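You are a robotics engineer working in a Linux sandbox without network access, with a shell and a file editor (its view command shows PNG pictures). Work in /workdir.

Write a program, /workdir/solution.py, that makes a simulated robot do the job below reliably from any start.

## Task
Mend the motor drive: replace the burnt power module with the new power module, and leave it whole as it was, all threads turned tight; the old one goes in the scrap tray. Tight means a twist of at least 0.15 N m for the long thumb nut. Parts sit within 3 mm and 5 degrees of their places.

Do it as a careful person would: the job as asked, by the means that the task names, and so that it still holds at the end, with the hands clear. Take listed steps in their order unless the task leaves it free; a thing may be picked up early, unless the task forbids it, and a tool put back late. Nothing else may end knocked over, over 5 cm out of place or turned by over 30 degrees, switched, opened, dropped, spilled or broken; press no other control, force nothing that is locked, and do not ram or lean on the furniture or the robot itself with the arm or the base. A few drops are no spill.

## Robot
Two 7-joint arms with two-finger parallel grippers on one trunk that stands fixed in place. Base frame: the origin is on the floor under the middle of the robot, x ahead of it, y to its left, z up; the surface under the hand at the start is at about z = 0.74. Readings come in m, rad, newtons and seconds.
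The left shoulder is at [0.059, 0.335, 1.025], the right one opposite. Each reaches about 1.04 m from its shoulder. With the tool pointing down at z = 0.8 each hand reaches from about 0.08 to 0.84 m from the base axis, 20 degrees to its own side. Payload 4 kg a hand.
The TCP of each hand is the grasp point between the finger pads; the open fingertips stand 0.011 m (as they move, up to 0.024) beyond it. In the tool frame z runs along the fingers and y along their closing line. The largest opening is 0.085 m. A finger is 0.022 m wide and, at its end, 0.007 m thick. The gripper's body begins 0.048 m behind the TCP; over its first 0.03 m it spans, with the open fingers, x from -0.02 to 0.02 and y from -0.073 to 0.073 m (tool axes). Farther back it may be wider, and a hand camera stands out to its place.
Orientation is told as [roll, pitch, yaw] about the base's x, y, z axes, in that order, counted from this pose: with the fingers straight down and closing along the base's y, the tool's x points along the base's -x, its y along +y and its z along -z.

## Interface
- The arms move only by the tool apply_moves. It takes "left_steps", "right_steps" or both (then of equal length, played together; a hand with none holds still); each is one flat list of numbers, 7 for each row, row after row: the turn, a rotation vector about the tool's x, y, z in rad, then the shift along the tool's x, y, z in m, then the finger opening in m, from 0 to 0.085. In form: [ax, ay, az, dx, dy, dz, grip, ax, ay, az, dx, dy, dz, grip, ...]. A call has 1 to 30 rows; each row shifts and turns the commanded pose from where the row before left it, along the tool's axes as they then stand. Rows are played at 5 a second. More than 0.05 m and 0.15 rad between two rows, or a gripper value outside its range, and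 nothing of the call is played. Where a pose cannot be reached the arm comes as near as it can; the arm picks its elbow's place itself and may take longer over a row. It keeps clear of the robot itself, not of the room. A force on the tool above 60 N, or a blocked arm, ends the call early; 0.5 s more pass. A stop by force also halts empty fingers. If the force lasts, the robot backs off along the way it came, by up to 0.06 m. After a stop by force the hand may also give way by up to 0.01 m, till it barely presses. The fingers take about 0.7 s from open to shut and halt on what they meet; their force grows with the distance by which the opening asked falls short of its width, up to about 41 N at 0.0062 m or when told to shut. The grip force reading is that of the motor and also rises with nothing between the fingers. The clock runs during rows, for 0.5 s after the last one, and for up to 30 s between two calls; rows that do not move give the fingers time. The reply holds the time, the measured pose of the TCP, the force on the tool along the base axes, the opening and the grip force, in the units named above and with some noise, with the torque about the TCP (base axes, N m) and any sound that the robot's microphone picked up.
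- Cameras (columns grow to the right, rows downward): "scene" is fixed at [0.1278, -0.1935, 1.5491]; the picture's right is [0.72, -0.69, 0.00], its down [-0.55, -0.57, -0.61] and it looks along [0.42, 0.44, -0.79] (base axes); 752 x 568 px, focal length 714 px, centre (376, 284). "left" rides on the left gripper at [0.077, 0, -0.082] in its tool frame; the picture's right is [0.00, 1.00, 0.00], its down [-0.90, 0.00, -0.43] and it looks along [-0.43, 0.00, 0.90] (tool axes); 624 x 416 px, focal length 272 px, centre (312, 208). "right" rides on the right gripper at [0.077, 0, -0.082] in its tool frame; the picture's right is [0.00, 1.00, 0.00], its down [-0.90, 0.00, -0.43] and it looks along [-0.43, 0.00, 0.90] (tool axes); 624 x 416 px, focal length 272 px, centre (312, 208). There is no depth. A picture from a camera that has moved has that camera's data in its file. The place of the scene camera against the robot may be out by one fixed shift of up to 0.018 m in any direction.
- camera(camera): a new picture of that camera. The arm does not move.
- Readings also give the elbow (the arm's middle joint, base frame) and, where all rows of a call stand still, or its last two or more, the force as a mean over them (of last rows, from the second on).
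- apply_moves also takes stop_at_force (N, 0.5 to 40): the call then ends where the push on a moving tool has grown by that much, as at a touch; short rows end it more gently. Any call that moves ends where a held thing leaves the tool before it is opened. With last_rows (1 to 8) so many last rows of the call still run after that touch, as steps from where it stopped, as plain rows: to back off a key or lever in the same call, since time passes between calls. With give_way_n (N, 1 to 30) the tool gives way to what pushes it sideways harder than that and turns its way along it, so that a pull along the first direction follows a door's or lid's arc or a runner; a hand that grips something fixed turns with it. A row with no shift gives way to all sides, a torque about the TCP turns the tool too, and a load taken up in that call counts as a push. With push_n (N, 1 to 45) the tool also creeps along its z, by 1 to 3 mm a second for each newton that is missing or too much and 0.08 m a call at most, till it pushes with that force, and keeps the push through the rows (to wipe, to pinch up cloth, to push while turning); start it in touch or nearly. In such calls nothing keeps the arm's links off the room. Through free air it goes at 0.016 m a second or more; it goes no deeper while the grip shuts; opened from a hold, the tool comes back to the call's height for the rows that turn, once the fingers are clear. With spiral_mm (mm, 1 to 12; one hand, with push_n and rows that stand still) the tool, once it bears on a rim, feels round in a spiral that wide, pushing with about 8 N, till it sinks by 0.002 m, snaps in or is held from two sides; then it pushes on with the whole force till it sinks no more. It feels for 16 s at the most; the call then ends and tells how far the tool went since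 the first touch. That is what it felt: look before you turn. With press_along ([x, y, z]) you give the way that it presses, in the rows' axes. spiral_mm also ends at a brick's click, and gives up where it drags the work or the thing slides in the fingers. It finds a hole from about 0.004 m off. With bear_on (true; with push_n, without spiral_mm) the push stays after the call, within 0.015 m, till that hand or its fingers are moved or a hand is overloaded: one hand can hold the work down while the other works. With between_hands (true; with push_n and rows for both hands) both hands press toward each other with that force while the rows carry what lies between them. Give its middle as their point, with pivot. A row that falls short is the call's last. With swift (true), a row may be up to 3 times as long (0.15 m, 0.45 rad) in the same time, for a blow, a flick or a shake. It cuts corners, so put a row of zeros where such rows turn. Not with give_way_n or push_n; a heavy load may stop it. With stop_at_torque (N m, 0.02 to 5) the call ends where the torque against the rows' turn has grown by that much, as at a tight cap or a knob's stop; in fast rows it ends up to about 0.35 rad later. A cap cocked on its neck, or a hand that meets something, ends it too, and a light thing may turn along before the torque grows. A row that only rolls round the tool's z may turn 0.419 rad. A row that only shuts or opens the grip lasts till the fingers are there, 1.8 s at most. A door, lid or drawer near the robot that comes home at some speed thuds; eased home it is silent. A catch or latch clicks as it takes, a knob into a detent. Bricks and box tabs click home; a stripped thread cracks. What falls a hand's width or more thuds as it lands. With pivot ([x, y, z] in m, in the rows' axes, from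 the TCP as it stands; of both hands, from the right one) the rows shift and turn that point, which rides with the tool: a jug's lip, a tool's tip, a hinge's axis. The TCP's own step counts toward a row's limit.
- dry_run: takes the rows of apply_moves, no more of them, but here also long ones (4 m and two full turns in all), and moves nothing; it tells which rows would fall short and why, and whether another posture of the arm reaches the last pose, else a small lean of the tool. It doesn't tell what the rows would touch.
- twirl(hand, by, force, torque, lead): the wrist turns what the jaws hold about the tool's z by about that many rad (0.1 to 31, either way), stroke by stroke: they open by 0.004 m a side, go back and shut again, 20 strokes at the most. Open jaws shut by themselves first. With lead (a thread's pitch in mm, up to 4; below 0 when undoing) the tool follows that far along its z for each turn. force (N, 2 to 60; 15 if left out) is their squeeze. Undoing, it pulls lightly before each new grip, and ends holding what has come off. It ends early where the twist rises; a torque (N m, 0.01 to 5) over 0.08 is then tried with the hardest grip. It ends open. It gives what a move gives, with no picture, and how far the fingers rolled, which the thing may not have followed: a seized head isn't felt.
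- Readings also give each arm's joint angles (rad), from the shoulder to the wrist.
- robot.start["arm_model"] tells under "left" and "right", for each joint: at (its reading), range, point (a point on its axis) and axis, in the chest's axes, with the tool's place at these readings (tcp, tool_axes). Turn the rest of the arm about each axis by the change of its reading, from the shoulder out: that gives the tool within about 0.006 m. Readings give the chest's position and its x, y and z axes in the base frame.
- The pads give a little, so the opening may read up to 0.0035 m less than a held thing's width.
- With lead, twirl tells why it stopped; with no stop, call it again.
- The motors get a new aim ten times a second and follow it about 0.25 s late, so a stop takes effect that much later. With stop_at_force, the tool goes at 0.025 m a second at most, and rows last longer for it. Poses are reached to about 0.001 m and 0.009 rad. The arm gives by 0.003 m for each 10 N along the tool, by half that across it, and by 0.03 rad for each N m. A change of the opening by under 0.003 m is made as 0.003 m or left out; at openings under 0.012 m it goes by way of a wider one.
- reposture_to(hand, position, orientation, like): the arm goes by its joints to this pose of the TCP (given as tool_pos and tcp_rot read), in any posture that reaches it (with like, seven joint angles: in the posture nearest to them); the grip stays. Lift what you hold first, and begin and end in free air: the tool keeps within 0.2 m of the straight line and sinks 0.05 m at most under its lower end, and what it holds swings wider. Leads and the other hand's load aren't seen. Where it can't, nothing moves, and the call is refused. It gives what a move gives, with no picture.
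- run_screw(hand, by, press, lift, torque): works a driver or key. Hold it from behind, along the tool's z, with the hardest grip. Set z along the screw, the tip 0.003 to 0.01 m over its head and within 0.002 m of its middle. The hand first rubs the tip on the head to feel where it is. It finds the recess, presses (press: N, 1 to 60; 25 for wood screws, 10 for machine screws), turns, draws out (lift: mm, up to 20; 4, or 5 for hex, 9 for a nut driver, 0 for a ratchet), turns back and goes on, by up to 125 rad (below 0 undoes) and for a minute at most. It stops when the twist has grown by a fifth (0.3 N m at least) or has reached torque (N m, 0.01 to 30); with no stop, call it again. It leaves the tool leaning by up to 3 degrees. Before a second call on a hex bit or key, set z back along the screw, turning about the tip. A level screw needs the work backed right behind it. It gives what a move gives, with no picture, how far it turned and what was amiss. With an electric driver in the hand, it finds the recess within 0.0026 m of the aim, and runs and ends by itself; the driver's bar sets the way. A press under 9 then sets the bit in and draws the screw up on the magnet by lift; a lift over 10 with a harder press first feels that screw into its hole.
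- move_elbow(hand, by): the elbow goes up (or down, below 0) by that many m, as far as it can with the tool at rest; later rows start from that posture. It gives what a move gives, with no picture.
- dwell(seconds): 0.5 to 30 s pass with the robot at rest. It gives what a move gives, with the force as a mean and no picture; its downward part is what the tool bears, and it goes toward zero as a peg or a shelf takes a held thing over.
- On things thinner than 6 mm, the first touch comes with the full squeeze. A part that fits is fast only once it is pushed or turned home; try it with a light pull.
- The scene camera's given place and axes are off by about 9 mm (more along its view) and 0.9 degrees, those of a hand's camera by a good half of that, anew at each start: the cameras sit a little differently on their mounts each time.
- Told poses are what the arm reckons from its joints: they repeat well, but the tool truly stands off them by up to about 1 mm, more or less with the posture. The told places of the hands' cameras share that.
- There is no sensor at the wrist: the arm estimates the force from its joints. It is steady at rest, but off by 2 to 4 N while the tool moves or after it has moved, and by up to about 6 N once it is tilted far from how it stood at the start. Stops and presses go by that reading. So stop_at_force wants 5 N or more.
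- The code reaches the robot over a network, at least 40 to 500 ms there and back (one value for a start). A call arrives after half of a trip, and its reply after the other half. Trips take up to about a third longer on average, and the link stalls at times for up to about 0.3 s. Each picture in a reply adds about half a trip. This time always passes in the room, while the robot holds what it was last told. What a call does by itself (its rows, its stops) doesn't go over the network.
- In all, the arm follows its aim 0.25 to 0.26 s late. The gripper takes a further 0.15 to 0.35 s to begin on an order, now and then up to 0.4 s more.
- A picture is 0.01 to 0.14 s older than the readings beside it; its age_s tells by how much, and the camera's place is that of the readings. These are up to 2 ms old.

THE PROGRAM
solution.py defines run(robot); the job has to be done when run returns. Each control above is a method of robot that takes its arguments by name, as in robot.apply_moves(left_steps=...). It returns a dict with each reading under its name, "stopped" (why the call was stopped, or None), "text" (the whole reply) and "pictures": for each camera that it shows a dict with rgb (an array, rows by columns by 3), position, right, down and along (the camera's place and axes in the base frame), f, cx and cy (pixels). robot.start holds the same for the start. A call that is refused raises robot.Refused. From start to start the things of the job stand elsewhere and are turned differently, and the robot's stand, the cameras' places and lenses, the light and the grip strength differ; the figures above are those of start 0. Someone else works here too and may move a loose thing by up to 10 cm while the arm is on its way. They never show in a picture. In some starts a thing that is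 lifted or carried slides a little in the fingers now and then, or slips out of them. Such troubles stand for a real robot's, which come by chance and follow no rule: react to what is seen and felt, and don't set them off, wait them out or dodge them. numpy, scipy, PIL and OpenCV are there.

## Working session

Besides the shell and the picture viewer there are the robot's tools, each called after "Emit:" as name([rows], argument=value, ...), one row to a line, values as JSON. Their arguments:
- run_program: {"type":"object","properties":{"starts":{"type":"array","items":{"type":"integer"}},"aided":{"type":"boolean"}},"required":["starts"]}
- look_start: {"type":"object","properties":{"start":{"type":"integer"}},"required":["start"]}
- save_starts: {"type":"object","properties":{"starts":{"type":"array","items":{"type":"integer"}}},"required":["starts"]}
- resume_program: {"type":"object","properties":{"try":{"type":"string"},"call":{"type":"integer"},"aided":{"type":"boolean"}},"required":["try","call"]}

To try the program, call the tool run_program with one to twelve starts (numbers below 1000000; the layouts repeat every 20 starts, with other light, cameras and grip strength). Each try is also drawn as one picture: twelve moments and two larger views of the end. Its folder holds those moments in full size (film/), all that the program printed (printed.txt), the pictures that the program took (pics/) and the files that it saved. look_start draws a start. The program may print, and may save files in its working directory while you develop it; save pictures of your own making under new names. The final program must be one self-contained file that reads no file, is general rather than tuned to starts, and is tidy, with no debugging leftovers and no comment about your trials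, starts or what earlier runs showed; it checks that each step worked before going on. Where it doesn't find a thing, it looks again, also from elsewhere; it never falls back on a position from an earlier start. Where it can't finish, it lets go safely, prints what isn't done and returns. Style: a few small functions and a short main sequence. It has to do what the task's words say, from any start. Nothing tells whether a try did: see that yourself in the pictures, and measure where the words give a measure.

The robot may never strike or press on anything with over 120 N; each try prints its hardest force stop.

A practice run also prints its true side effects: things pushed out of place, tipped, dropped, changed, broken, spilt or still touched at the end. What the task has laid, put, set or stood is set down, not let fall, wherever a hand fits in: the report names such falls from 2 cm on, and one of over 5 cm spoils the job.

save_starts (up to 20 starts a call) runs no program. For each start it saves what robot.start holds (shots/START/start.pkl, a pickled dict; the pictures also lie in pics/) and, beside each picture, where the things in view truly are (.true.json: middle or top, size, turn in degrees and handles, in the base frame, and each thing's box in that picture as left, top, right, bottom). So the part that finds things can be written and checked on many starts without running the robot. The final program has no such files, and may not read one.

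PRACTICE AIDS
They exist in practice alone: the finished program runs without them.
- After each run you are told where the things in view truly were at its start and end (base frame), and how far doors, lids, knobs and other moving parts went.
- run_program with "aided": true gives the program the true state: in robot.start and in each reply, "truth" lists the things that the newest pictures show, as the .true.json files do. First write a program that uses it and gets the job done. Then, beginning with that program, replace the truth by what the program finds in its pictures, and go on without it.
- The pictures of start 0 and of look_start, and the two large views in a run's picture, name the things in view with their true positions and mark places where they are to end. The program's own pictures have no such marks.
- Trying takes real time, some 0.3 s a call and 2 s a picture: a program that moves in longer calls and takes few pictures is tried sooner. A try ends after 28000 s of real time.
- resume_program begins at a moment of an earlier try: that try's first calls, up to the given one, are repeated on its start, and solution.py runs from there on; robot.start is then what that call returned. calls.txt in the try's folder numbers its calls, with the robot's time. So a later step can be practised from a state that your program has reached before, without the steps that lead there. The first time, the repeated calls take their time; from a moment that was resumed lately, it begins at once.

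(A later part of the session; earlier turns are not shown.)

```bash
cd /workdir && ls && cat build.sh && wc -l src/*.py && cat src/e_job.py
```

```text
__pycache__
build.sh
dev
pics
runs
shots
solution.py
src
start0
tmp
#!/bin/bash
# build.sh [dev files...] : concatenates the sources into solution.py
cd /workdir; cat src/a_shapes.py src/b_vision.py src/c_scene.py src/d_arm.py src/e_job.py "$@" > solution.py; python -m py_compile solution.py; wc -l solution.py
  185 src/a_shapes.py
  169 src/b_vision.py
  266 src/c_scene.py
  141 src/d_arm.py
  412 src/e_job.py
   46 src/u_totals.py
   17 src/v_static.py
   87 src/w_thread.py
   24 src/x_chaos.py
   67 src/y_tests.py
   90 src/z_dev.py
 1504 total
# ---------------------------------------------------------------- handling

LOOKOUTS = np.array([*product((0.5, 0.35, 0.65), (-0.12, 0.12)), *product((0.5, 0.35), (-0.33, 0.33))])


class Worker:
    """Works with one arm at a time; the other one is parked."""

    def __init__(self, robot):
        self.scene = Scene()
        self.arms = [Arm(robot, side) for side in ("right", "left")]
        self.arm, self.tried = self.arms[0], []

    def switch(self, arm):
        if arm is not self.arm and not self.arm.load:
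            self.arm.park()
            self.arm = arm

    def choose_arm(self, point):
        if self.arm.stretch(point) > 0.8:
            self.switch(min(self.arms, key=lambda arm: arm.stretch(point)))

    # ------------------------------------------------------------ looking

    def look(self):
        view = self.arm.view()
        self.scene.bare |= view.sample(view.masks["bench"], GRID) > 0.5
        return view

    def look_over(self, point, turn=0.0, height=TRAVEL_HEIGHT, lean=0.0):
        arm = self.arm
        span = np.clip(arm.span(point), NEAREST, FARTHEST - 0.3 * (height - TRAVEL_HEIGHT + lean))
        place = arm.shoulder + span * unit(point[:2] - arm.shoulder)
        arm.travel(level((*place, height), arm.bearing(place) + np.pi + turn) @ pitch(lean))
        return self.look()

    def look_round(self, point, height):
        self.choose_arm(point)
        return [self.look_over(point, turn, height) for turn in (-1.8, 0, 1.8)]

    def find(self, thing):
        """Looks for a lost thing, first where it last was, then all over the bench."""
        lookouts = [(point, LOOKOUT_HEIGHT) for point in LOOKOUTS]
        if thing.local is not None:
            lookouts.insert(0, (thing.pose[:3, 3], CLOSE_HEIGHT))
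        for point, height in lookouts:
            if self.scene.search(thing, self.look_round(point, height)):
                thing.lost = distance(thing.pose, self.arm.pose) > 0.16
                if thing.known or self.scene.search(thing, self.look_round(thing.pose[:3, 3], CLOSE_HEIGHT)):
                    return
        raise Failure(f"the {thing.name} is nowhere to be seen")

    def calibrate(self, arm):
        """Learns how the hand's camera sits on its mount, from several views of the whole drive."""
        scene, drive = self.scene, self.scene.drive
        self.switch(arm)
        views = [self.look_over(drive.pose[:3, 3], turn, lean=lean)
                 for turn, lean in ((-2, 0), (0, 0.3), (0, 0), (2, 0))]
        arm.mount[:] = np.eye(4)
        for blur in (12, 6, 4):
            whole = [(drive.shape, drive.pose), *scene.riders(drive, drive.pose)]
            motion, _ = fit(whole, views, RESTING, blur=blur, slack=MOUNT_SLACK)
            drive.put(scene.vary(drive, motion @ drive.pose, views, RESTING, QUARTER_TURNS)[1], None)
        for view in views:
            scene.follow(drive, view)
        self.look_over(drive.pose[:3, 3], height=LOOKOUT_HEIGHT)

    def survey(self):
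        """Finds the drive, in single views as these do not yet agree, and calibrates both cameras on it."""
        for arm in self.arms:
            arm.park()
        for point in LOOKOUTS:
            with suppress(Mishap):
                if any(self.scene.search(self.scene.drive, [view]) for view in self.look_round(point, LOOKOUT_HEIGHT)):
                    for arm in sorted(self.arms, key=lambda arm: arm is not self.arm):
                        self.calibrate(arm)
                    return
        raise Failure("the motor drive is nowhere to be seen")

    def follow(self, part):
        """Takes a new look at a part that is not in the hand."""
        self.scene.follow(part.carrier or part, self.look())

    def verify(self, part):
        """Makes sure that a part which was let go is where it should be."""
        scene, view = self.scene, self.look()
        if part.carrier is not scene.drive:
            return scene.follow(part, view)
        scene.follow(scene.drive, view)
        if scene.seat_score(part, part.local, [view]) < GOOD_SCORE:
            raise part.lose("does not sit in its place")

    # ------------------------------------------------------------ picking and placing

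    def approach(self, part, grasp):
        """Lowers the open fingers round the part, watching it all the way."""
        arm = self.arm
        arm.rise(TRAVEL_HEIGHT)
        arm.jaws(part.width(grasp) + CLEARANCE)
        arm.travel(backed(part.pose @ grasp, 0.035))
        self.follow(part)
        arm.move(backed(part.pose @ grasp, 0.035))
        self.follow(part)
        if arm.touches(part.pose @ grasp, step=0.005, force=8):
            raise (part.carrier or part).lose("was met too early")
        self.follow(part)
        if distance(arm.pose, part.pose @ grasp) > 4 * MM:
            raise Mishap(f"the {part.name} has moved")
        arm.move(part.pose @ grasp)

    def pick(self, part, grasp):
        arm = self.arm
        self.tried.append(part.pose @ grasp)
        if part.shape is NUT and part.carrier:
            self.unscrew(part)
            part.put(arm.pose @ inv(grasp), None)
        else:
            self.approach(part, grasp)
            arm.jaws(0)
        if abs(arm.width - part.width(grasp)) > 6 * MM:
            raise part.lose("was missed")
        part.put(part.pose, arm)
        arm.load, self.tried = part, []

    def carry(self, part, goal):
        """Takes the held part over its goal, no higher than the things on its way call for."""
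        arm, hand = self.arm, goal @ inv(part.local)
        floor = max(self.scene.skyline(part, goal), part.lowest(goal) + part.entry)
        height = floor + 0.012 + arm.pose[2, 3] - part.lowest(part.pose)
        if max(tilt(hand), tilt(arm.pose)) > UPRIGHT:
            height = max(height, floor + 0.07)
        arm.rise(height)
        self.scene.refit(part, self.look(), IN_HAND)
        arm.travel(goal @ inv(part.local), height)

    def line_up(self, part, target, seat, height):
        """Holds the part this high over its seat, as seen in the pictures."""
        tolerance = 0.4 * MM if target is self.scene.drive else 3 * MM
        for _ in range(4):
            view = self.look()
            self.scene.refit(part, view, IN_HAND)
            if target:
                self.scene.follow(target, view)
            wanted = raised(placed(target, seat), height)
            shift, turn = wanted[:3, 3] - part.pose[:3, 3], turn_of(inv(wanted) @ part.pose)
            if abs(shift[2]) < 2 * MM and norm(shift[:2]) < tolerance and norm(turn) < 0.015:
                return
            self.arm.move(wanted @ inv(part.local))

    def lower(self, part, target, seat, nudge):
        """Lowers the held part till it bears on something, and tells whether that is its seat.

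        The nudge goes along the camera's line of sight, where the pictures tell least.
        """
        arm, height = self.arm, part.entry + 0.007
        self.line_up(part, target, seat, height)
        if nudge:
            arm.move(arm.pose @ pose((nudge, 0, 0)))
        touched = arm.touches(raised(arm.pose, -height - 0.007))
        self.scene.refit(part, self.look(), IN_HAND)
        gap = part.pose[2, 3] - placed(target, seat)[2, 3]
        if touched and abs(gap) < (2.3 * MM if target is self.scene.drive else 15 * MM):
            return True
        arm.move(raised(arm.pose, height))
        return False

    def place(self, part, target, seat):
        """Sets the held part on its seat, given in the target's frame, and lets go."""
        arm = self.arm
        self.carry(part, placed(target, seat))
        if not any(self.lower(part, target, seat, nudge * MM) for nudge in (0, 1, -1, 0)):
            self.scene.bare &= norm(GRID - part.pose[:3, 3], axis=2) > part.radius + 0.02
            if part is self.scene.new:
                part.local = part.local @ spin(np.pi)
            raise Mishap(f"the {part.name} does not go into its place")
        goal = placed(target, seat)
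        if target is not self.scene.drive:
            goal = pose((*part.pose[:2, 3], goal[2, 3]), turn_of(goal))
        part.put(goal, target)
        arm.release()
        arm.move(raised(arm.pose, 0.035))

    def can_hold(self, part, T, arm, grasp):
        """Whether the arm reaches the part at pose T with this grasp, has room, and has not failed there twice."""
        hand = T @ grasp
        failures = sum(distance(hand, old) < 3 * MM and abs(hand[:3, 1] @ old[:3, 1]) > 0.98 for old in self.tried)
        return (failures < 2 and arm.strain(hand) < 1
                and has_room(hand, part.width(grasp) + CLEARANCE, [(part.shape, T), *self.scene.around(part)]))

    def holds(self, part):
        """Each arm and grasp that can take the part, best first, with how it is to lie on the bench."""
        def effort(hold):
            arm, (grasp, _, cost) = hold
            return cost + arm.strain(part.pose @ grasp) + 0.5 * (arm is not self.arm) + 100 * part.width(grasp)

        grasps = []
        for frame in part.frames():
            turn, plain = part.righting(frame), part.grasp(frame)
            if turn is not None:
                grasp, attitude = part.grasp(frame, min(0, MOST_LEAN - turn)), pitch(turn) @ inv(frame) @ part.pose
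                grasps += [(backed(grasp, z * MM), attitude, z + 3 * tilt(frame) - 20) for z in (0, 4)]
            grasps += [(plain @ pose((x * MM, 0, z * MM)), as_it_lies(part), abs(x) + z + 3 * tilt(frame))
                       for x, z in product((0, -7, 7), (0, 4, 8))]
        for arm, (grasp, attitude, _) in sorted(product(self.arms, grasps), key=effort):
            if self.can_hold(part, part.pose, arm, grasp):
                yield arm, grasp, attitude

    def way_aside(self, part):
        """An arm, a grasp and a goal on the bench, with room there to stand the part up if need be."""
        spots = self.scene.free_spots(part, sum(arm.stretch(GRID) < 0.75 for arm in self.arms))
        holds = [(self.arm, inv(part.local), as_it_lies(part))] if self.arm.load else self.holds(part)
        for arm, grasp, attitude in holds:
            for spot in spots[:60]:
                there = level(spot, arm.bearing(spot) + arm.sign * np.pi / 2)
                goal = upright(there @ attitude) if tilt(attitude) < UPRIGHT else there @ attitude
                goal = raised(goal, BENCH - part.lowest(goal))
                leaning = raised(there, 0.02) @ pitch(MOST_LEAN - np.pi / 2)
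                if self.can_hold(part, goal, arm, grasp) and (
                        tilt(goal) < MOST_LEAN / 2 or has_room(leaning, 0.085, self.scene.around(part))):
                    return arm, grasp, goal
        raise Failure(f"there is no way to move the {part.name}")

    def set_aside(self, part):
        (arm, grasp, goal), standing = self.way_aside(part), tilt(part.pose) < UPRIGHT
        if not arm.load:
            self.switch(arm)
            self.pick(part, grasp)
        self.place(part, None, goal)
        if standing:
            self.verify(part)
        else:
            part.lost = True
            self.find(part)

    def install(self, part, target, seat, symmetry=1):
        """Puts a part in its place, or first on the bench if the hand cannot take it there as it lies."""
        def effort(option):
            arm, grasp, seat = option
            strains = [arm.strain(T @ grasp) for T in (part.pose, target.pose @ seat)]
            return max(strains) + 0.1 * sum(strains) + 0.3 * (arm is not self.arm) + 100 * part.width(grasp)

        seats = [seat @ spin(2 * np.pi * k / symmetry) for k in range(symmetry)]
        for arm, grasp, seat in sorted(product(self.arms, map(part.grasp, part.frames()), seats), key=effort):
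            if all(self.can_hold(part, T, arm, grasp) for T in (part.pose, target.pose @ seat)):
                self.switch(arm)
                self.pick(part, grasp)
                self.place(part, target, seat)
                return self.verify(part)
        self.set_aside(part)

    # ------------------------------------------------------------ threads

    def reach_for_nut(self, nut, height):
        """Puts the open fingers round a nut on its stud, the TCP this high over the bench."""
        point = np.r_[nut.pose[:2, 3], BENCH + height]
        if norm(self.arm.pose[:3, 3] - point) < 0.01:
            self.follow(nut)
            self.arm.move(level((*nut.pose[:2, 3], BENCH + height), heading(self.arm.pose)))
        else:
            hands = [level(point, heading(self.scene.drive.pose) + yaw) for yaw in (0, np.pi)]
            self.approach(nut, inv(nut.pose) @ min(hands, key=lambda hand: abs(self.arm.wrist_at(hand))))

    def turn_nut(self, nut, by, force, torque):
        """One spell of turning, with the fingers clear of the cooler's fins; tells why it ended."""
        self.reach_for_nut(nut, 0.087 + max(by, 0) * LEAD)
        rolled, stop = self.arm.twirl(by, force, torque)
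        rise = 0 if by > 0 and "torque" in stop else np.clip(rise_of(nut) - rolled * LEAD, 0, THREAD_LENGTH)
        nut.local = raised(nut.local, rise - rise_of(nut))
        return stop

    def unscrew(self, nut):
        if not any("come off" in self.turn_nut(nut, -16, 20, 0.6) for _ in range(6)):
            raise Failure("a thumb nut does not come off its stud")

    def run_down(self, nut):
        """Screws a nut down just to the cooler, which one tight nut alone would lever up."""
        self.choose_arm(nut.pose[:3, 3])
        for _ in range(5):
            if is_high(nut):
                self.turn_nut(nut, min(16, rise_of(nut) / LEAD), 15, 0.2)
        self.arm.move(raised(self.arm.pose, 0.035))
        self.verify(nut)

    def tighten(self, nut):
        """Turns a nut till it is firm, or takes it off again if it does not even get tight."""
        self.choose_arm(nut.pose[:3, 3])
        for _ in range(5):
            self.arm.rise(TRAVEL_HEIGHT)
            self.reach_for_nut(nut, 0.0905)
            twist = self.arm.wring()
            if twist >= FIRM_TWIST:
                return
            if twist < TIGHT_TWIST:
                self.turn_nut(nut, 14, 15, 0.2)
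        if twist < TIGHT_TWIST:
            self.set_aside(nut)
            raise Mishap("a thumb nut did not get tight")

    def finish(self):
        """Tightens the nuts, tries the first one again, and takes a last look at the whole."""
        scene = self.scene
        for nut in (*scene.nuts, scene.nuts[0]):
            self.tighten(nut)
        for part in (*scene.nuts, scene.cooler):
            self.look_over(part.pose[:3, 3])
            self.verify(part)
        scene.tight = True

    def recover(self):
        """Takes the hand up, finds what is lost, and sets down what the hand holds."""
        arm = self.arm
        if not arm.load:
            arm.release()
        arm.rise(TRAVEL_HEIGHT)
        for thing in self.scene.things:
            if thing.lost:
                self.find(thing)
        if arm.load:
            self.set_aside(arm.load)

    def withdraw(self):
        """Lowers what the hand still holds till it bears on something, lets go and parks the arm."""
        arm, part = self.arm, self.arm.load
        with suppress(Mishap, arm.robot.Refused):
            if part:
                arm.touches(raised(arm.pose, BENCH - part.lowest(part.pose) - 5 * MM), step=0.005)
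        with suppress(Mishap, arm.robot.Refused):
            arm.release()
            arm.park()


# ---------------------------------------------------------------- the job

def placed(target, seat):
    return target.pose @ seat if target else seat


def as_it_lies(part):
    """Its pose seen from the level frame from which it is best turned upright."""
    frame = min(part.frames(), key=lambda frame: (part.righting(frame) is None, tilt(frame) > UPRIGHT,
                                                  round(part.width(inv(part.pose) @ frame), 2)))
    return inv(upright(frame)) @ part.pose


def rise_of(nut):
    """How far a nut on its stud stands over its seat."""
    return nut.local[2, 3] - STUDS[0][2, 3]


def is_high(nut):
    return rise_of(nut) > 0.1 * MM


def next_step(worker):
    """Does the next thing that the job needs, going by where the parts are now."""
    scene, drive = worker.scene, worker.scene.drive
    fitted = [part for part in (*scene.nuts, scene.cooler) if part.carrier is drive]
    high = [nut for nut in scene.nuts if nut in fitted and is_high(nut)]
    loose = [nut for nut in scene.nuts if nut not in fitted]
    fallen = [part for part in scene.parts
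              if not part.carrier and (tilt(part.pose) > UPRIGHT or part.pose[2, 3] > BENCH + 3 * MM)]
    if fallen:
        worker.set_aside(max(fallen, key=lambda part: part.lowest(part.pose)))
    elif fitted and not (scene.new.carrier is drive and scene.cooler in fitted):
        worker.set_aside(fitted[0])
    elif scene.burnt.carrier is not scene.tray:
        worker.install(scene.burnt, scene.tray, TRAY_FLOOR, symmetry=4)
    elif scene.new.carrier is not drive:
        worker.install(scene.new, drive, SOCKET)
    elif scene.cooler not in fitted:
        worker.install(scene.cooler, drive, COOLER_SEAT)
    elif high:
        worker.run_down(high[0])
    elif loose:
        stud = max(STUDS, key=lambda stud: min(distance(stud, part.local) for part in fitted))
        worker.install(loose[0], drive, raised(stud, THREAD_LENGTH), symmetry=4)
    else:
        worker.finish()


def not_done(scene):
    aims = {"scrap the burnt module": scene.burnt.carrier is scene.tray,
            "put in the new module": scene.new.carrier is scene.drive,
            "put back the cooler and tighten its nuts": scene.tight}
    return [aim for aim, done in aims.items() if not done]


def work(worker):
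    troubled = True
    for _ in range(MOST_STEPS):
        try:
            if troubled:
                worker.recover()
            troubled = False
            next_step(worker)
        except Mishap as mishap:
            troubled = True
            print(f"Trying again: {mishap}.")
        if not not_done(worker.scene):
            return


def run(robot):
    worker = Worker(robot)
    try:
        worker.survey()
        work(worker)
    except (Failure, robot.Refused) as failure:
        print(f"Stopped: {failure}.")
    worker.withdraw()
    for aim in not_done(worker.scene):
        print(f"Not done: {aim}.")
```

```bash
cd /workdir && cat src/d_arm.py
```

```text
# ---------------------------------------------------------------- the arms

class Arm:
    def __init__(self, robot, side):
        self.robot, self.side, self.sign = robot, side, 1 if side == "left" else -1
        self.shoulder = np.array([0.06, 0.335 * self.sign])
        self.opening, self.load, self.mount = 0.085, None, np.eye(4)
        self.note(robot.start)
        self.lens = inv(self.pose) @ camera_pose(robot.start["pictures"][side])

    def note(self, reply):
        """Takes in the readings, and notices if what the hand held is gone."""
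        turn = Rotation.from_euler("xyz", reply[f"{self.side}_tcp_rot"]).as_rotvec()
        self.pose = pose(reply[f"{self.side}_tool_pos"], turn)
        self.width, self.wrist = reply[f"{self.side}_width"], reply[f"{self.side}_joint angles"][6]
        if self.load and (self.width < 0.008 or "left the tool" in (reply["stopped"] or "")):
            part, self.load = self.load, None
            raise part.lose("slipped out of the fingers")
        return reply

    def view(self):
        picture = self.robot.camera(camera=self.side)["pictures"][self.side]
        self.pose = camera_pose(picture) @ inv(self.lens)
        return View(picture, (hand_shape(self.width), self.pose), self.mount)

    def span(self, point):
        return norm(point[..., :2] - self.shoulder, axis=-1)

    def stretch(self, point):
        """0 if the point lies in the middle of the arm's reach, 1 if at its inner or outer end."""
        return abs(2 * self.span(point) - NEAREST - FARTHEST) / (FARTHEST - NEAREST)

    def bearing(self, point):
        return np.arctan2(*(point[:2] - self.shoulder)[::-1])

    def wrist_at(self, T):
        """The last joint's angle at this pose; 0, mid range, with the camera on the far side."""
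        return wrap(np.pi - self.sign * (heading(T) - self.bearing(T[:3, 3])))

    def strain(self, T):
        """How hard this pose is to reach; above 1, too hard."""
        return max(abs(self.wrist_at(T)) / 2.6, self.stretch(mapped(T, (0, 0, 0.31))))

    def path(self, goal, step):
        """Poses on the straight way to the goal, turning the way round that the wrist allows."""
        swing = wrap(heading(goal) - heading(self.pose))
        if abs(swing) > 0.1:
            wanted = (self.sign * (self.wrist - self.wrist_at(goal))
                      + self.bearing(goal[:3, 3]) - self.bearing(self.pose[:3, 3]))
            swing = wanted + wrap(swing - wanted)
        shift, attitude = goal[:3, 3] - self.pose[:3, 3], pose(turn=turn_of(self.pose))
        lean = turn_of(inv(level(shift, swing) @ attitude) @ goal)
        count = int(max(norm(shift) / step, (abs(swing) + norm(lean)) / 0.14)) + 1
        return [level(self.pose[:3, 3] + shift * t, swing * t) @ attitude @ pose(turn=lean * t)
                for t in np.linspace(0, 1, count + 1)]

    def play(self, steps, **options):
        """Plays these motions of the hand's frame, and tells whether something stopped them."""
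        rows = [[*turn_of(step) * (-1, 1, -1), *step[:3, 3] * (-1, 1, -1), self.opening] for step in steps]
        for first in range(0, len(rows), 30):
            flat = np.ravel(rows[first:first + 30]).tolist()
            reply = self.note(self.robot.apply_moves(**{f"{self.side}_steps": flat}, **options))
            if "out of reach" in reply["text"]:
                raise Mishap(f"the {self.side} arm fell short")
            if reply["stopped"]:
                return True
        return False

    def touches(self, goal, step=0.002, force=5):
        """Moves gently towards the goal, and tells whether it met something."""
        path = self.path(goal, step)
        return self.play([inv(a) @ b for a, b in zip(path, path[1:])], stop_at_force=force)

    def move(self, goal):
        path = self.path(goal, 0.02 if self.load else 0.04)
        if self.play([inv(a) @ b for a, b in zip(path, path[1:])] + [np.eye(4)]):
            raise Mishap(f"the {self.side} arm was stopped")

    def rise(self, height):
        if self.pose[2, 3] < height - 2 * MM:
            self.move(raised(self.pose, height - self.pose[2, 3]))

    def travel(self, goal, height=TRAVEL_HEIGHT):
        """Goes to a pose over the goal, with the hand upright and this high at least on the way."""
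        self.rise(height)
        goal = raised(goal, max(0, height - goal[2, 3]))
        if tilt(self.pose) > UPRIGHT:
            self.move(upright(self.pose))
        if tilt(goal) > UPRIGHT:
            self.move(upright(goal))
        self.move(goal)

    def jaws(self, opening):
        self.opening = min(opening, 0.085)
        self.play([np.eye(4)])

    def release(self):
        self.load = None
        if self.opening == 0:
            self.jaws(self.width + CLEARANCE)

    def twirl(self, by, force, torque):
        """Turns a nut; gives the angle that the fingers rolled, and why they stopped."""
        lead = THREAD_PITCH_MM * np.sign(by)
        reply = self.note(self.robot.twirl(hand=self.side, by=by, force=force, torque=torque, lead=lead))
        self.opening = 0 if reply[f"{self.side}_gripper_force"] > 5 else self.width
        rolled = re.search(r"rolled: (-?[\d.]+)", reply["text"])
        return float(rolled[1]) if rolled else 0.0, reply["stopped"] or ""

    def roll(self, by, **options):
        """Turns the hand clockwise, and gives the twist against that."""
        row = [0, 0, by, 0, 0, 0, self.opening]
        reply = self.note(self.robot.apply_moves(**{f"{self.side}_steps": row}, **options))
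        return reply[f"{self.side}_torque"][2]

    def wring(self):
        """Turns the nut between the open fingers for one stroke or till it is firm; gives the most twist felt.

        A light push keeps the drive from turning along. The readings scatter, so they are taken in threes.
        """
        opening, idle = self.opening, np.mean([self.roll(-0.07) for _ in range(8)])
        self.jaws(0)
        twists, most = [0, 0], 0
        while len(twists) < 22 and most < FIRM_TWIST:
            twists.append(self.roll(0.07, push_n=8) - idle)
            most = max(most, np.mean(twists[-3:]))
        self.jaws(opening)
        return most

    def park(self):
        """Takes the hand clear of the work, with the arm in its plain posture."""
        self.rise(TRAVEL_HEIGHT + 0.05)
        place = np.array([0.42, 0.48 * self.sign, 1.0])
        yaw = self.bearing(place) + np.pi
        try:
            self.note(self.robot.reposture_to(hand=self.side, position=place.tolist(), orientation=[0, 0, wrap(yaw)],
                                              like=[-0.38, 0.3, 0, 1.6, 0, 1.25, 0]))
        except self.robot.Refused:
            self.travel(level(place, yaw))
```

```bash
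cd /workdir && cat dev/show.sh; dev/show.sh 023_start76 150 200 200 2>&1 | head -120
```

```text
#!/bin/bash
# show.sh run from to : compact log
awk -v a=${2:-0} -v b=${3:-9999} '{n=$0; sub(/^\[ */,"",n); n=n+0; if(n>=a&&n<=b) print}' /workdir/runs/$1/dev.txt | grep -v "\] done" | sed -e 's/FAILED \([0-9.]*\) .*/FAILED \1/' -e 's/\(search .* False [0-9.]* [0-9.]*s\) .*/\1/' -e 's/  */ /g' -e 's/power module/pm/' -e 's/apply_moves/am/' -e 's/motor drive/drv/' -e 's/follow/f/' -e "s/{'by': //" -e "s/'force': //" -e "s/'torque': //" | cut -c1-${4:-190}
[150 667.7] f burnt pm 0.54 err [-0.2 0.3 1.5] yaw -0.0(85) tilt 0.1/0 held [ 0.2 0.4 -26. ] lean 0.1
[153 670.0] f burnt pm 0.59 err [-0.8 0.3 0.5] yaw -0.5(85) tilt 0.0/0
[153 670.0] STEP install ['new pm', 'drv']
[157 677.3] f new pm 0.61 err [ 0.1 -0.4 0.5] yaw 0.5(-85) tilt 0.0/0
[159 678.6] f new pm 0.60 err [ 0. -0.2 0.5] yaw 0.7(-85) tilt 0.0/0
[161 680.8] f new pm 0.60 err [0.2 0. 0.5] yaw 0.7(-85) tilt 0.0/0
[165 685.5] f new pm 0.60 err [0.4 0.2 0.4] yaw -0.3(-84) tilt 0.1/0 held [ 0.3 0.4 -25.6] lean 0.2
[167 688.6] f new pm 0.50 err [ 0.3 -0. 1.1] yaw -0.4(-59) tilt 0.2/0 held [ 0.1 0.4 -25.4] lean 0.2
[167 688.6] f drv 0.64 err [-0.1 -0.5 0. ] yaw -0.2(-59) tilt 0.0/0
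[169 690.0] f new pm 0.49 err [-0.2 -0.2 0.9] yaw -0.1(-59) tilt 0.2/0 held [ -0.1 0.4 -24.9] lean 0.2
[169 690.0] f drv 0.61 err [-0.3 -0.5 0. ] yaw -0.2(-59) tilt 0.0/0
[170 692.7] am right [0.4602, -0.0971, 0.7805] [0.001, -0.005, 2.119] F [-0.9, 0.5, 1.1] w 0.0372 q [ 0.6 0.7 0.1 1.8 -0.2 0.6 -1.4] stopped in row 9 (right hand): force as much as was asked; the comm
[171 692.7] f new pm 0.52 err [ 0.1 -0.2 1.5] yaw -0.1(-59) tilt 0.1/0 held [ -0.1 0.4 -24.9] lean 0.2
[174 695.0] f drv 0.60 err [-0.2 -0.3 0. ] yaw -0.2(-59) tilt 0.0/0
[174 695.0] seat new pm 0.33 (0.33) err [-0.2 -0.3 0.2] yaw -0.2(-59) tilt 0.0/0
[174 695.0] PRINT Trying again: the new pm does not sit in its place.
[174 695.0] STEP recover []
[181 704.6] seat new pm 0.56 (0.56) err [-0.2 -0.3 0.2] yaw -0.2(-59) tilt 0.0/0
[181 704.6] search new pm True 0.56 9.0s err [-0.2 -0.3 0.2] yaw -0.2(-59) tilt 0.0/0
[181 704.6] STEP install ['cooler', 'drv']
[184 717.8] f cooler 0.64 err [-0.1 0.5 0. ] yaw 0.1(152) tilt 0.0/0
[186 719.2] f cooler 0.66 err [0.2 0.3 0. ] yaw 0.1(152) tilt 0.0/0
[188 721.3] f cooler 0.63 err [0.3 0.2 0. ] yaw 0.1(152) tilt 0.0/0
[192 725.9] f cooler 0.62 err [0.2 0.1 0. ] yaw 0.0(152) tilt 0.0/0 held [ 0.1 0.2 -26. ] lean 0.1
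[194 732.2] f cooler 0.61 err [-0.4 0.3 0.1] yaw -0.1(-59) tilt 0.1/0 held [ 0.1 0.2 -26. ] lean 0.1
[194 732.2] f drv 0.68 err [-0. -0.4 0. ] yaw -0.2(-59) tilt 0.0/0
[196 733.4] f cooler 0.60 err [-0.2 0.6 0.2] yaw -0.0(-59) tilt 0.1/0 held [ 0.1 0.2 -26. ] lean 0.1
[196 733.4] f drv 0.67 err [ 0. -0.4 0. ] yaw -0.2(-59) tilt 0.0/0
[197 737.1] am right [0.4597, -0.0975, 0.7999] [0.002, 0.0, 2.11] F [-0.8, 0.7, 0.2] w 0.044 q [ 0.7 0.7 0.2 1.8 -0.2 0.7 -1.4] stopped in row 14 (right hand): force as much as was asked; the commande
[198 737.1] f cooler 0.62 err [-0.4 0.9 -0.1] yaw -0.1(-59) tilt 0.1/0 held [ 0.2 0.2 -26. ] lean 0.1
```

```bash
cd /workdir && cat src/a_shapes.py src/b_vision.py
```

```text
"""Replace the burnt power module of the motor drive with the new one.

Things are found by their colours, then placed exactly by fitting models of their edges to the
pictures of the hand cameras. Poses are 4 x 4 matrices in metres; shapes are given in millimetres.
A thing's frame lies in the middle of its foot. A hand's frame lies in its TCP, with z up the
fingers, y along their closing line and the camera towards -x.
"""
import re
from contextlib import suppress
from itertools import product

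import cv2
import numpy as np
from numpy.linalg import inv, norm
from scipy.ndimage import distance_transform_edt
from scipy.spatial.distance import cdist
from scipy.spatial.transform import Rotation

MM = 0.001
BENCH = 0.74
NEAREST, FARTHEST = 0.27, 0.69
TRAVEL_HEIGHT, CLOSE_HEIGHT, LOOKOUT_HEIGHT = 0.87, 0.89, 1.0
CLEARANCE = 0.016
THREAD_PITCH_MM = 0.8
LEAD = THREAD_PITCH_MM * MM / (2 * np.pi)
TIGHT_TWIST, FIRM_TWIST = 0.24, 0.34
UPRIGHT = np.radians(8)
MOST_LEAN = np.radians(60)
GOOD_SCORE, FAIR_SCORE = 0.35, 0.25
MOST_STEPS = 40


class Failure(Exception):
    """The job cannot be finished."""


class Mishap(Failure):
    """A step went wrong and may be tried again."""


# ---------------------------------------------------------------- geometry

def pose(shift=(0, 0, 0), turn=(0, 0, 0)):
    T = np.eye(4)
    T[:3, :3], T[:3, 3] = Rotation.from_rotvec(turn).as_matrix(), shift
    return T


def level(point, yaw=0.0):
    return pose(point, (0, 0, yaw))


def spin(angle):
    return pose(turn=(0, 0, angle))


def pitch(angle):
    return pose(turn=(0, angle, 0))


def backed(hand, by):
    return hand @ pose((0, 0, by))


def raised(T, by):
    return pose((0, 0, by)) @ T


def mapped(T, points):
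    return np.asarray(points) @ T[:3, :3].T + T[:3, 3]


def turn_of(T):
    return Rotation.from_matrix(T[:3, :3]).as_rotvec()


def heading(T):
    return np.arctan2(-T[0, 1], T[1, 1])


def tilt(T):
    return np.arccos(np.clip(T[2, 2], -1, 1))


def upright(T):
    return level(T[:3, 3], heading(T))


def distance(A, B):
    return norm(A[:3, 3] - B[:3, 3])


def wrap(angle):
    return (angle + np.pi) % (2 * np.pi) - np.pi


def unit(v):
    return v / (norm(v, axis=-1, keepdims=True) + 1e-12)


class Prism:
    """A convex solid. Each row of edges is a point, a direction and the two faces' normals."""

    def __init__(self, outline, low, high):
        outline = np.array(outline, float) * MM
        rings = [np.c_[outline, np.full(len(outline), z * MM)] for z in (low, high)]
        sides = unit(np.cross(np.roll(rings[0], -1, 0) - rings[0], (0, 0, 1)))
        self.corners = np.vstack(rings)
        self.normals = np.vstack([sides, (0, 0, -1), (0, 0, 1)])
        self.offsets = (self.corners @ self.normals.T).max(0)
        lines = [(*self.corners[i::len(outline)], sides[i - 1], sides[i]) for i in range(len(outline))]
        lines += [(ring[i - 1], ring[i], sides[i - 1], cap)
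                  for ring, cap in zip(rings, self.normals[-2:]) for i in range(len(outline))]
        self.edges = np.array([(point, unit(b - a), *faces) for a, b, *faces in lines for point
                               in np.linspace(a, b, 2 * round(norm(b - a) / (3 * MM)) + 1)[1::2]])

    def blocks(self, eye, points):
        """Which of the points it hides from the eye."""
        rate = (points - eye) @ self.normals.T + 1e-12
        crossing = (self.offsets - 0.2 * MM - self.normals @ eye) / rate
        enter, leave = np.where(rate < 0, crossing, 0).max(1), np.where(rate > 0, crossing, 1).min(1)
        return enter < np.minimum(leave, 1)


def box(length, width, low, high, x=0, y=0):
    corners = np.array([(1, 1), (-1, 1), (-1, -1), (1, -1)]) * (length, width) / 2
    return Prism(corners + (x, y), low, high)


def rod(diameter, low, high, x=0, y=0):
    angles = np.linspace(0, 2 * np.pi, max(8, round(diameter * 1.5)), endpoint=False)
    return Prism(np.c_[np.cos(angles), np.sin(angles)] * diameter / 2 + (x, y), low, high)


def blank(prism, below=1000):
    """The solid without its edges below this height, for where these do not show in pictures."""
    prism.edges = prism.edges[prism.edges[:, 0, 2] > below * MM]
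    return prism


def finger_length(opening):
    """How far the fingertips stand beyond the TCP."""
    return 0.0243 - 2.5 * (opening - 0.011) ** 2


def hand_shape(opening):
    half, tip = opening / 2 / MM, -finger_length(opening) / MM
    return [box(50, 150, 62, 110)] + [part for side in (1, -1) for part in (
        box(23, 9, tip - 1, tip + 40, y=side * (half + 3.5)),
        box(26, 12, tip + 10, tip + 45, y=side * (half + 10)),
        box(38, 44, tip + 40, tip + 80, y=side * (half + 22)))]


def points_of(bodies):
    """Points along all the edges of these (shape, pose) pairs."""
    return np.vstack([mapped(T, prism.edges[:, 0]) for shape, T in bodies for prism in shape])


def inside(points, bodies, depth=0.0):
    """Which of the points lie this deep in one of the bodies."""
    return np.any([(mapped(inv(T), points) @ prism.normals.T < prism.offsets - depth).all(1)
                   for shape, T in bodies for prism in shape], 0)


BOARD = [box(159, 95, 2, 12), box(152, 88, 12, 13.4), box(54, 34, 13.4, 18.8), box(51, 31, 18.8, 18.9),
         *[rod(8.5, 13.4, 26.6, x, 35) for x in (-66, -53, 53, 66)],
         *[box(21.6, 9.6, 13.4, 24.6, x, -37) for x in (-61, 61)],
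         *[part for x in (-44, 44) for part in (rod(9, 13.4, 29.2, x), rod(4.8, 29.2, 47, x))]]
MODULE = [box(57.5, 36.3, 5, 17.8), Prism([(28.9, 18.3), (19.8, 18.3), (28.9, 9.2)], 17.8, 17.9),
          Prism([(24.5, 6.5), (17, 14), (-24.5, 14), (-24.5, -14), (24.5, -14)], 0, 5)]
COOLER = [box(112, 44, 0, 4.7), *[rod(6.3, 4.7, 4.8, x) for x in (-44, 44)], blank(box(53.5, 43, 4.7, 27)),
          *[blank(box(53.5, 0.1, 4.7, 27.2, y=y), below=5) for y in (-22, 22)]]
NUT = [rod(10.5, 0, 22.5), rod(25.2, 22.5, 33.8), rod(5.3, 33.8, 33.9)]
TRAY = [blank(box(106, 126, 0, 4)), *[box(0.1, 116, 25.5, 25.6, x=x) for x in (-55.3, 55.3)],
        *[box(96, 0.1, 25.5, 25.6, y=y) for y in (-65.3, 65.3)]]
WRIST_AND_CAMERA = [rod(100, 62, 300), box(70, 70, 60, 125, x=-80)]

SOCKET = pose((0, 0, 14.7 * MM))
COOLER_SEAT = pose((0, 0, 33.6 * MM))
STUDS = [pose((x * MM, 0, 38.8 * MM)) for x in (-44, 44)]
THREAD_LENGTH = 4.8 * MM
TRAY_FLOOR = pose((0, 0, 4 * MM))
FLOORS = BENCH + np.array([0, 16, 37, 60]) * MM


# ---------------------------------------------------------------- vision

def colour_masks(rgb):
    """Sorts the pixels by their colour against that of the blue bench."""
    levels = np.log(cv2.blur(rgb, (3, 3)) + 8)
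    r, g, b = levels.transpose(2, 0, 1)
    bluish = (b - r > 0.2) & (b - r < 0.8) & (b > g) & (g > r) & (b >= min(4.3, np.median(b)))
    r, g, b = (levels - np.median(levels[bluish] if bluish.any() else levels[0], 0)).transpose(2, 0, 1)
    warm, green = r - b, g - (r + b) / 2
    return dict(bench=(abs(warm) < 0.2) & (abs(green) < 0.05) & (g > -0.9) & (g < 0.4),
                dark=g < -1.1, red=r - g > 0.7, green=(green > 0.15) & (g > r),
                blue=(b > -1) & ((warm < -0.25) | (warm < 0.25) & (green < -0.05)),
                brown=(r - g > np.maximum(0.15, 0.36 + 0.15 * g)) & (r - g < 1) & (g - b > 0.1),
                black=(abs(r - g - 0.2) < 0.2) & (abs(g - b - 0.1) < 0.3) & (g < -0.5))


def hull(pixels):
    return cv2.convexHull(np.float32(pixels))[:, 0]


def centroid(polygon):
    moments = cv2.moments(polygon)
    return np.array([moments["m10"], moments["m01"]]) / (moments["m00"] + 1e-9)


def overlap(one, other):
    common = cv2.intersectConvexConvex(one, other)[0]
    return common / (cv2.contourArea(one) + cv2.contourArea(other) - common)


class View:
    """A picture from a hand's camera; mount is the correction to the camera's told pose."""

    def __init__(self, picture, hand, mount):
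        self.rgb = picture["rgb"].astype(np.float32)
        self.focal, self.centre = picture["f"], np.array([picture["cx"], picture["cy"]]) - 0.5
        self.told, self.hand, self.mount = camera_pose(picture), hand, mount
        self.masks = colour_masks(self.rgb)
        self.slopes = np.gradient(cv2.GaussianBlur(self.rgb, (0, 0), 0.8), axis=(1, 0))

    @property
    def camera(self):
        return self.told @ self.mount

    def pixels(self, points, nudge=np.eye(4)):
        local = mapped(inv(self.camera @ nudge), points)
        return self.centre + self.focal * local[..., :2] / np.maximum(local[..., 2:], 0.01)

    def point_at(self, pixel, height):
        ray = self.camera[:3, :3] @ np.r_[pixel - self.centre, self.focal]
        return self.camera[:3, 3] + ray * (height - self.camera[2, 3]) / min(ray[2], -1)

    def sample(self, image, points):
        """The image's values where the points show; 0 outside the picture."""
        pixels = np.float32(self.pixels(points)).reshape(len(points), -1, 2)
        return cv2.remap(np.float32(image), pixels, None, cv2.INTER_LINEAR).reshape(points.shape[:-1])

    def silhouette(self, bodies):
        mask = np.zeros(self.rgb.shape[:2], np.uint8)
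        for shape, T in bodies:
            for prism in shape:
                cv2.fillConvexPoly(mask, np.int32(hull(self.pixels(mapped(T, prism.corners))).round()), 1)
        return mask > 0

    def hidden(self, points, bodies):
        pixels = self.pixels(points)
        hidden = ((pixels < 2) | (pixels > np.array(self.rgb.shape[1::-1]) - 3)).any(1)
        for shape, T in [*bodies, self.hand]:
            eye, local = mapped(inv(T), self.camera[:3, 3]), mapped(inv(T), points)
            hidden |= np.any([prism.blocks(eye, local) for prism in shape], 0)
        return hidden

    def edges(self, bodies, others):
        """Points on the bodies' visible edges, and the edges' normals in the picture."""
        pairs = []
        for shape, T in bodies:
            edges = np.vstack([prism.edges for prism in shape])
            sight = mapped(inv(T), self.camera[:3, 3]) - edges[:, 0]
            facing = (np.einsum("ij,ikj->ik", sight, edges[:, 2:]) > 0).sum(1)
            sharp = (edges[:, 2] * edges[:, 3]).sum(1) < 0.5
            edges = edges[(facing == 1) | (facing == 2) & sharp]
            pairs.append(mapped(T, [edges[:, 0], edges[:, 0] + MM * edges[:, 1]]))
        pairs = np.hstack(pairs)
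        points, ahead = pairs[:, ~self.hidden(pairs[0], [*bodies, *others])]
        return points, unit(self.pixels(ahead) - self.pixels(points))[:, ::-1] * (1, -1)

    def matches(self, pixels, normals, blur):
        """How far along each normal the picture has an edge, and how sure that is (0 to 1)."""
        steps = np.arange(-3 * blur - 1, 3 * blur + 1.1, 0.5)
        grid = np.float32(pixels[:, None] + steps[:, None] * normals[:, None])
        gx, gy = (cv2.remap(slope, grid, None, cv2.INTER_CUBIC) for slope in self.slopes)
        nx, ny = normals.T[:, :, None, None]
        across, along = norm(gx * nx + gy * ny, axis=2), norm(gx * ny - gy * nx, axis=2)
        before, here, after = across[:, :-2], across[:, 1:-1], across[:, 2:]
        strength = (here - along[:, 1:-1] - 2).clip(0) * (here > before) * (here >= after)
        offsets = steps[1:-1] + ((after - before) / (2 * here - before - after + 1e-6)).clip(-1, 1) / 4
        weights = strength / (strength + 8) * np.exp(-0.5 * (offsets / blur) ** 2)
        total = weights.sum(1)
        return (weights * offsets).sum(1) / (total + 1e-9), total / (total + 0.3)


def camera_pose(picture):
    axes = np.transpose([picture["right"], picture["down"], picture["along"]])
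    return pose(picture["position"], Rotation.from_matrix(axes).as_rotvec())


def fit(bodies, views, spread, others=(), axes=np.eye(4), blur=6.0, slack=(0,) * 6):
    """The motion that lays the bodies' edges on those in the views, and the share that then match.

    spread tells how far they may shift along and turn about the axes; slack tells the same for
    the camera's mount, which is corrected in place.
    """
    frame = pose(points_of(bodies).mean(0), turn_of(axes))
    scale, x, support = np.r_[spread, slack], np.zeros(12), 0.0
    seen = [(view, *view.edges(bodies, others)) for view in views]

    def motion(x):
        return frame @ pose(x[:3] * scale[:3], x[3:6] * scale[3:6]) @ inv(frame)

    def nudge(x):
        return pose(x[6:9] * scale[6:9], x[9:] * scale[9:])

    for width in np.geomspace(blur, 0.7, 14):
        A, b, sure = np.eye(12), -x, []
        for view, points, normals in (entry for entry in seen if len(entry[1])):
            pixels = view.pixels(mapped(motion(x), points), nudge(x))
            offsets, weights = view.matches(pixels, normals, width)
            J = np.zeros((12, len(points)))
            for i in np.flatnonzero(scale):
                y = x + 0.01 * np.eye(12)[i]
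                J[i] = 100 * ((view.pixels(mapped(motion(y), points), nudge(y)) - pixels) * normals).sum(1)
            A, b = A + (J * weights) @ J.T / width ** 2, b + J @ (weights * offsets) / width ** 2
            sure += list(weights)
        x = x + np.linalg.solve(A, b) * (1.5 if width > 1 else 1)
        support = sum(sure) / (len(sure) + 10)
    views[0].mount[:] = views[0].mount @ nudge(x)
    return motion(x), support


def shares(views, body, *colours):
    """How much of the body shows each of these colours."""
    areas = [(view, view.silhouette([body]) & ~view.silhouette([view.hand])) for view in views]
    size = sum(area.sum() for _, area in areas) + 50
    return [sum(view.masks[colour][area].sum() for view, area in areas) / size for colour in colours]


def blobs(view, colour, known):
    """Outlines of patches of this colour, and of things that have some, beside the known bodies."""
    covered, own = view.silhouette([view.hand, *known]), view.masks[colour]
    for mask in (own, own & view.masks["dark"], ~view.masks["bench"]):
        mask = cv2.morphologyEx(np.uint8(mask & ~covered), cv2.MORPH_OPEN, np.ones((2, 2)))
        mask = cv2.morphologyEx(mask, cv2.MORPH_CLOSE, np.ones((5, 5)))
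        count, labels, stats, _ = cv2.connectedComponentsWithStats(mask)
        for label in range(1, count):
            if stats[label, cv2.CC_STAT_AREA] > 100 and own[labels == label].mean() > 0.1:
                yield hull(np.argwhere(labels == label)[:, ::-1])


def pose_in_blob(view, corners, attitude, floor, blob):
    """Stands the corners on the floor so that they show in the blob; gives the overlap and pose."""
    points = mapped(attitude, corners)
    shift = np.array([0, 0, floor - points[:, 2].min()])
    middle = points.mean(0) + shift
    aim = view.point_at(centroid(blob), middle[2])
    shift += aim - middle
    shift += aim - view.point_at(centroid(hull(view.pixels(points + shift))), middle[2])
    return overlap(hull(view.pixels(points + shift)), blob), pose(shift) @ attitude
```

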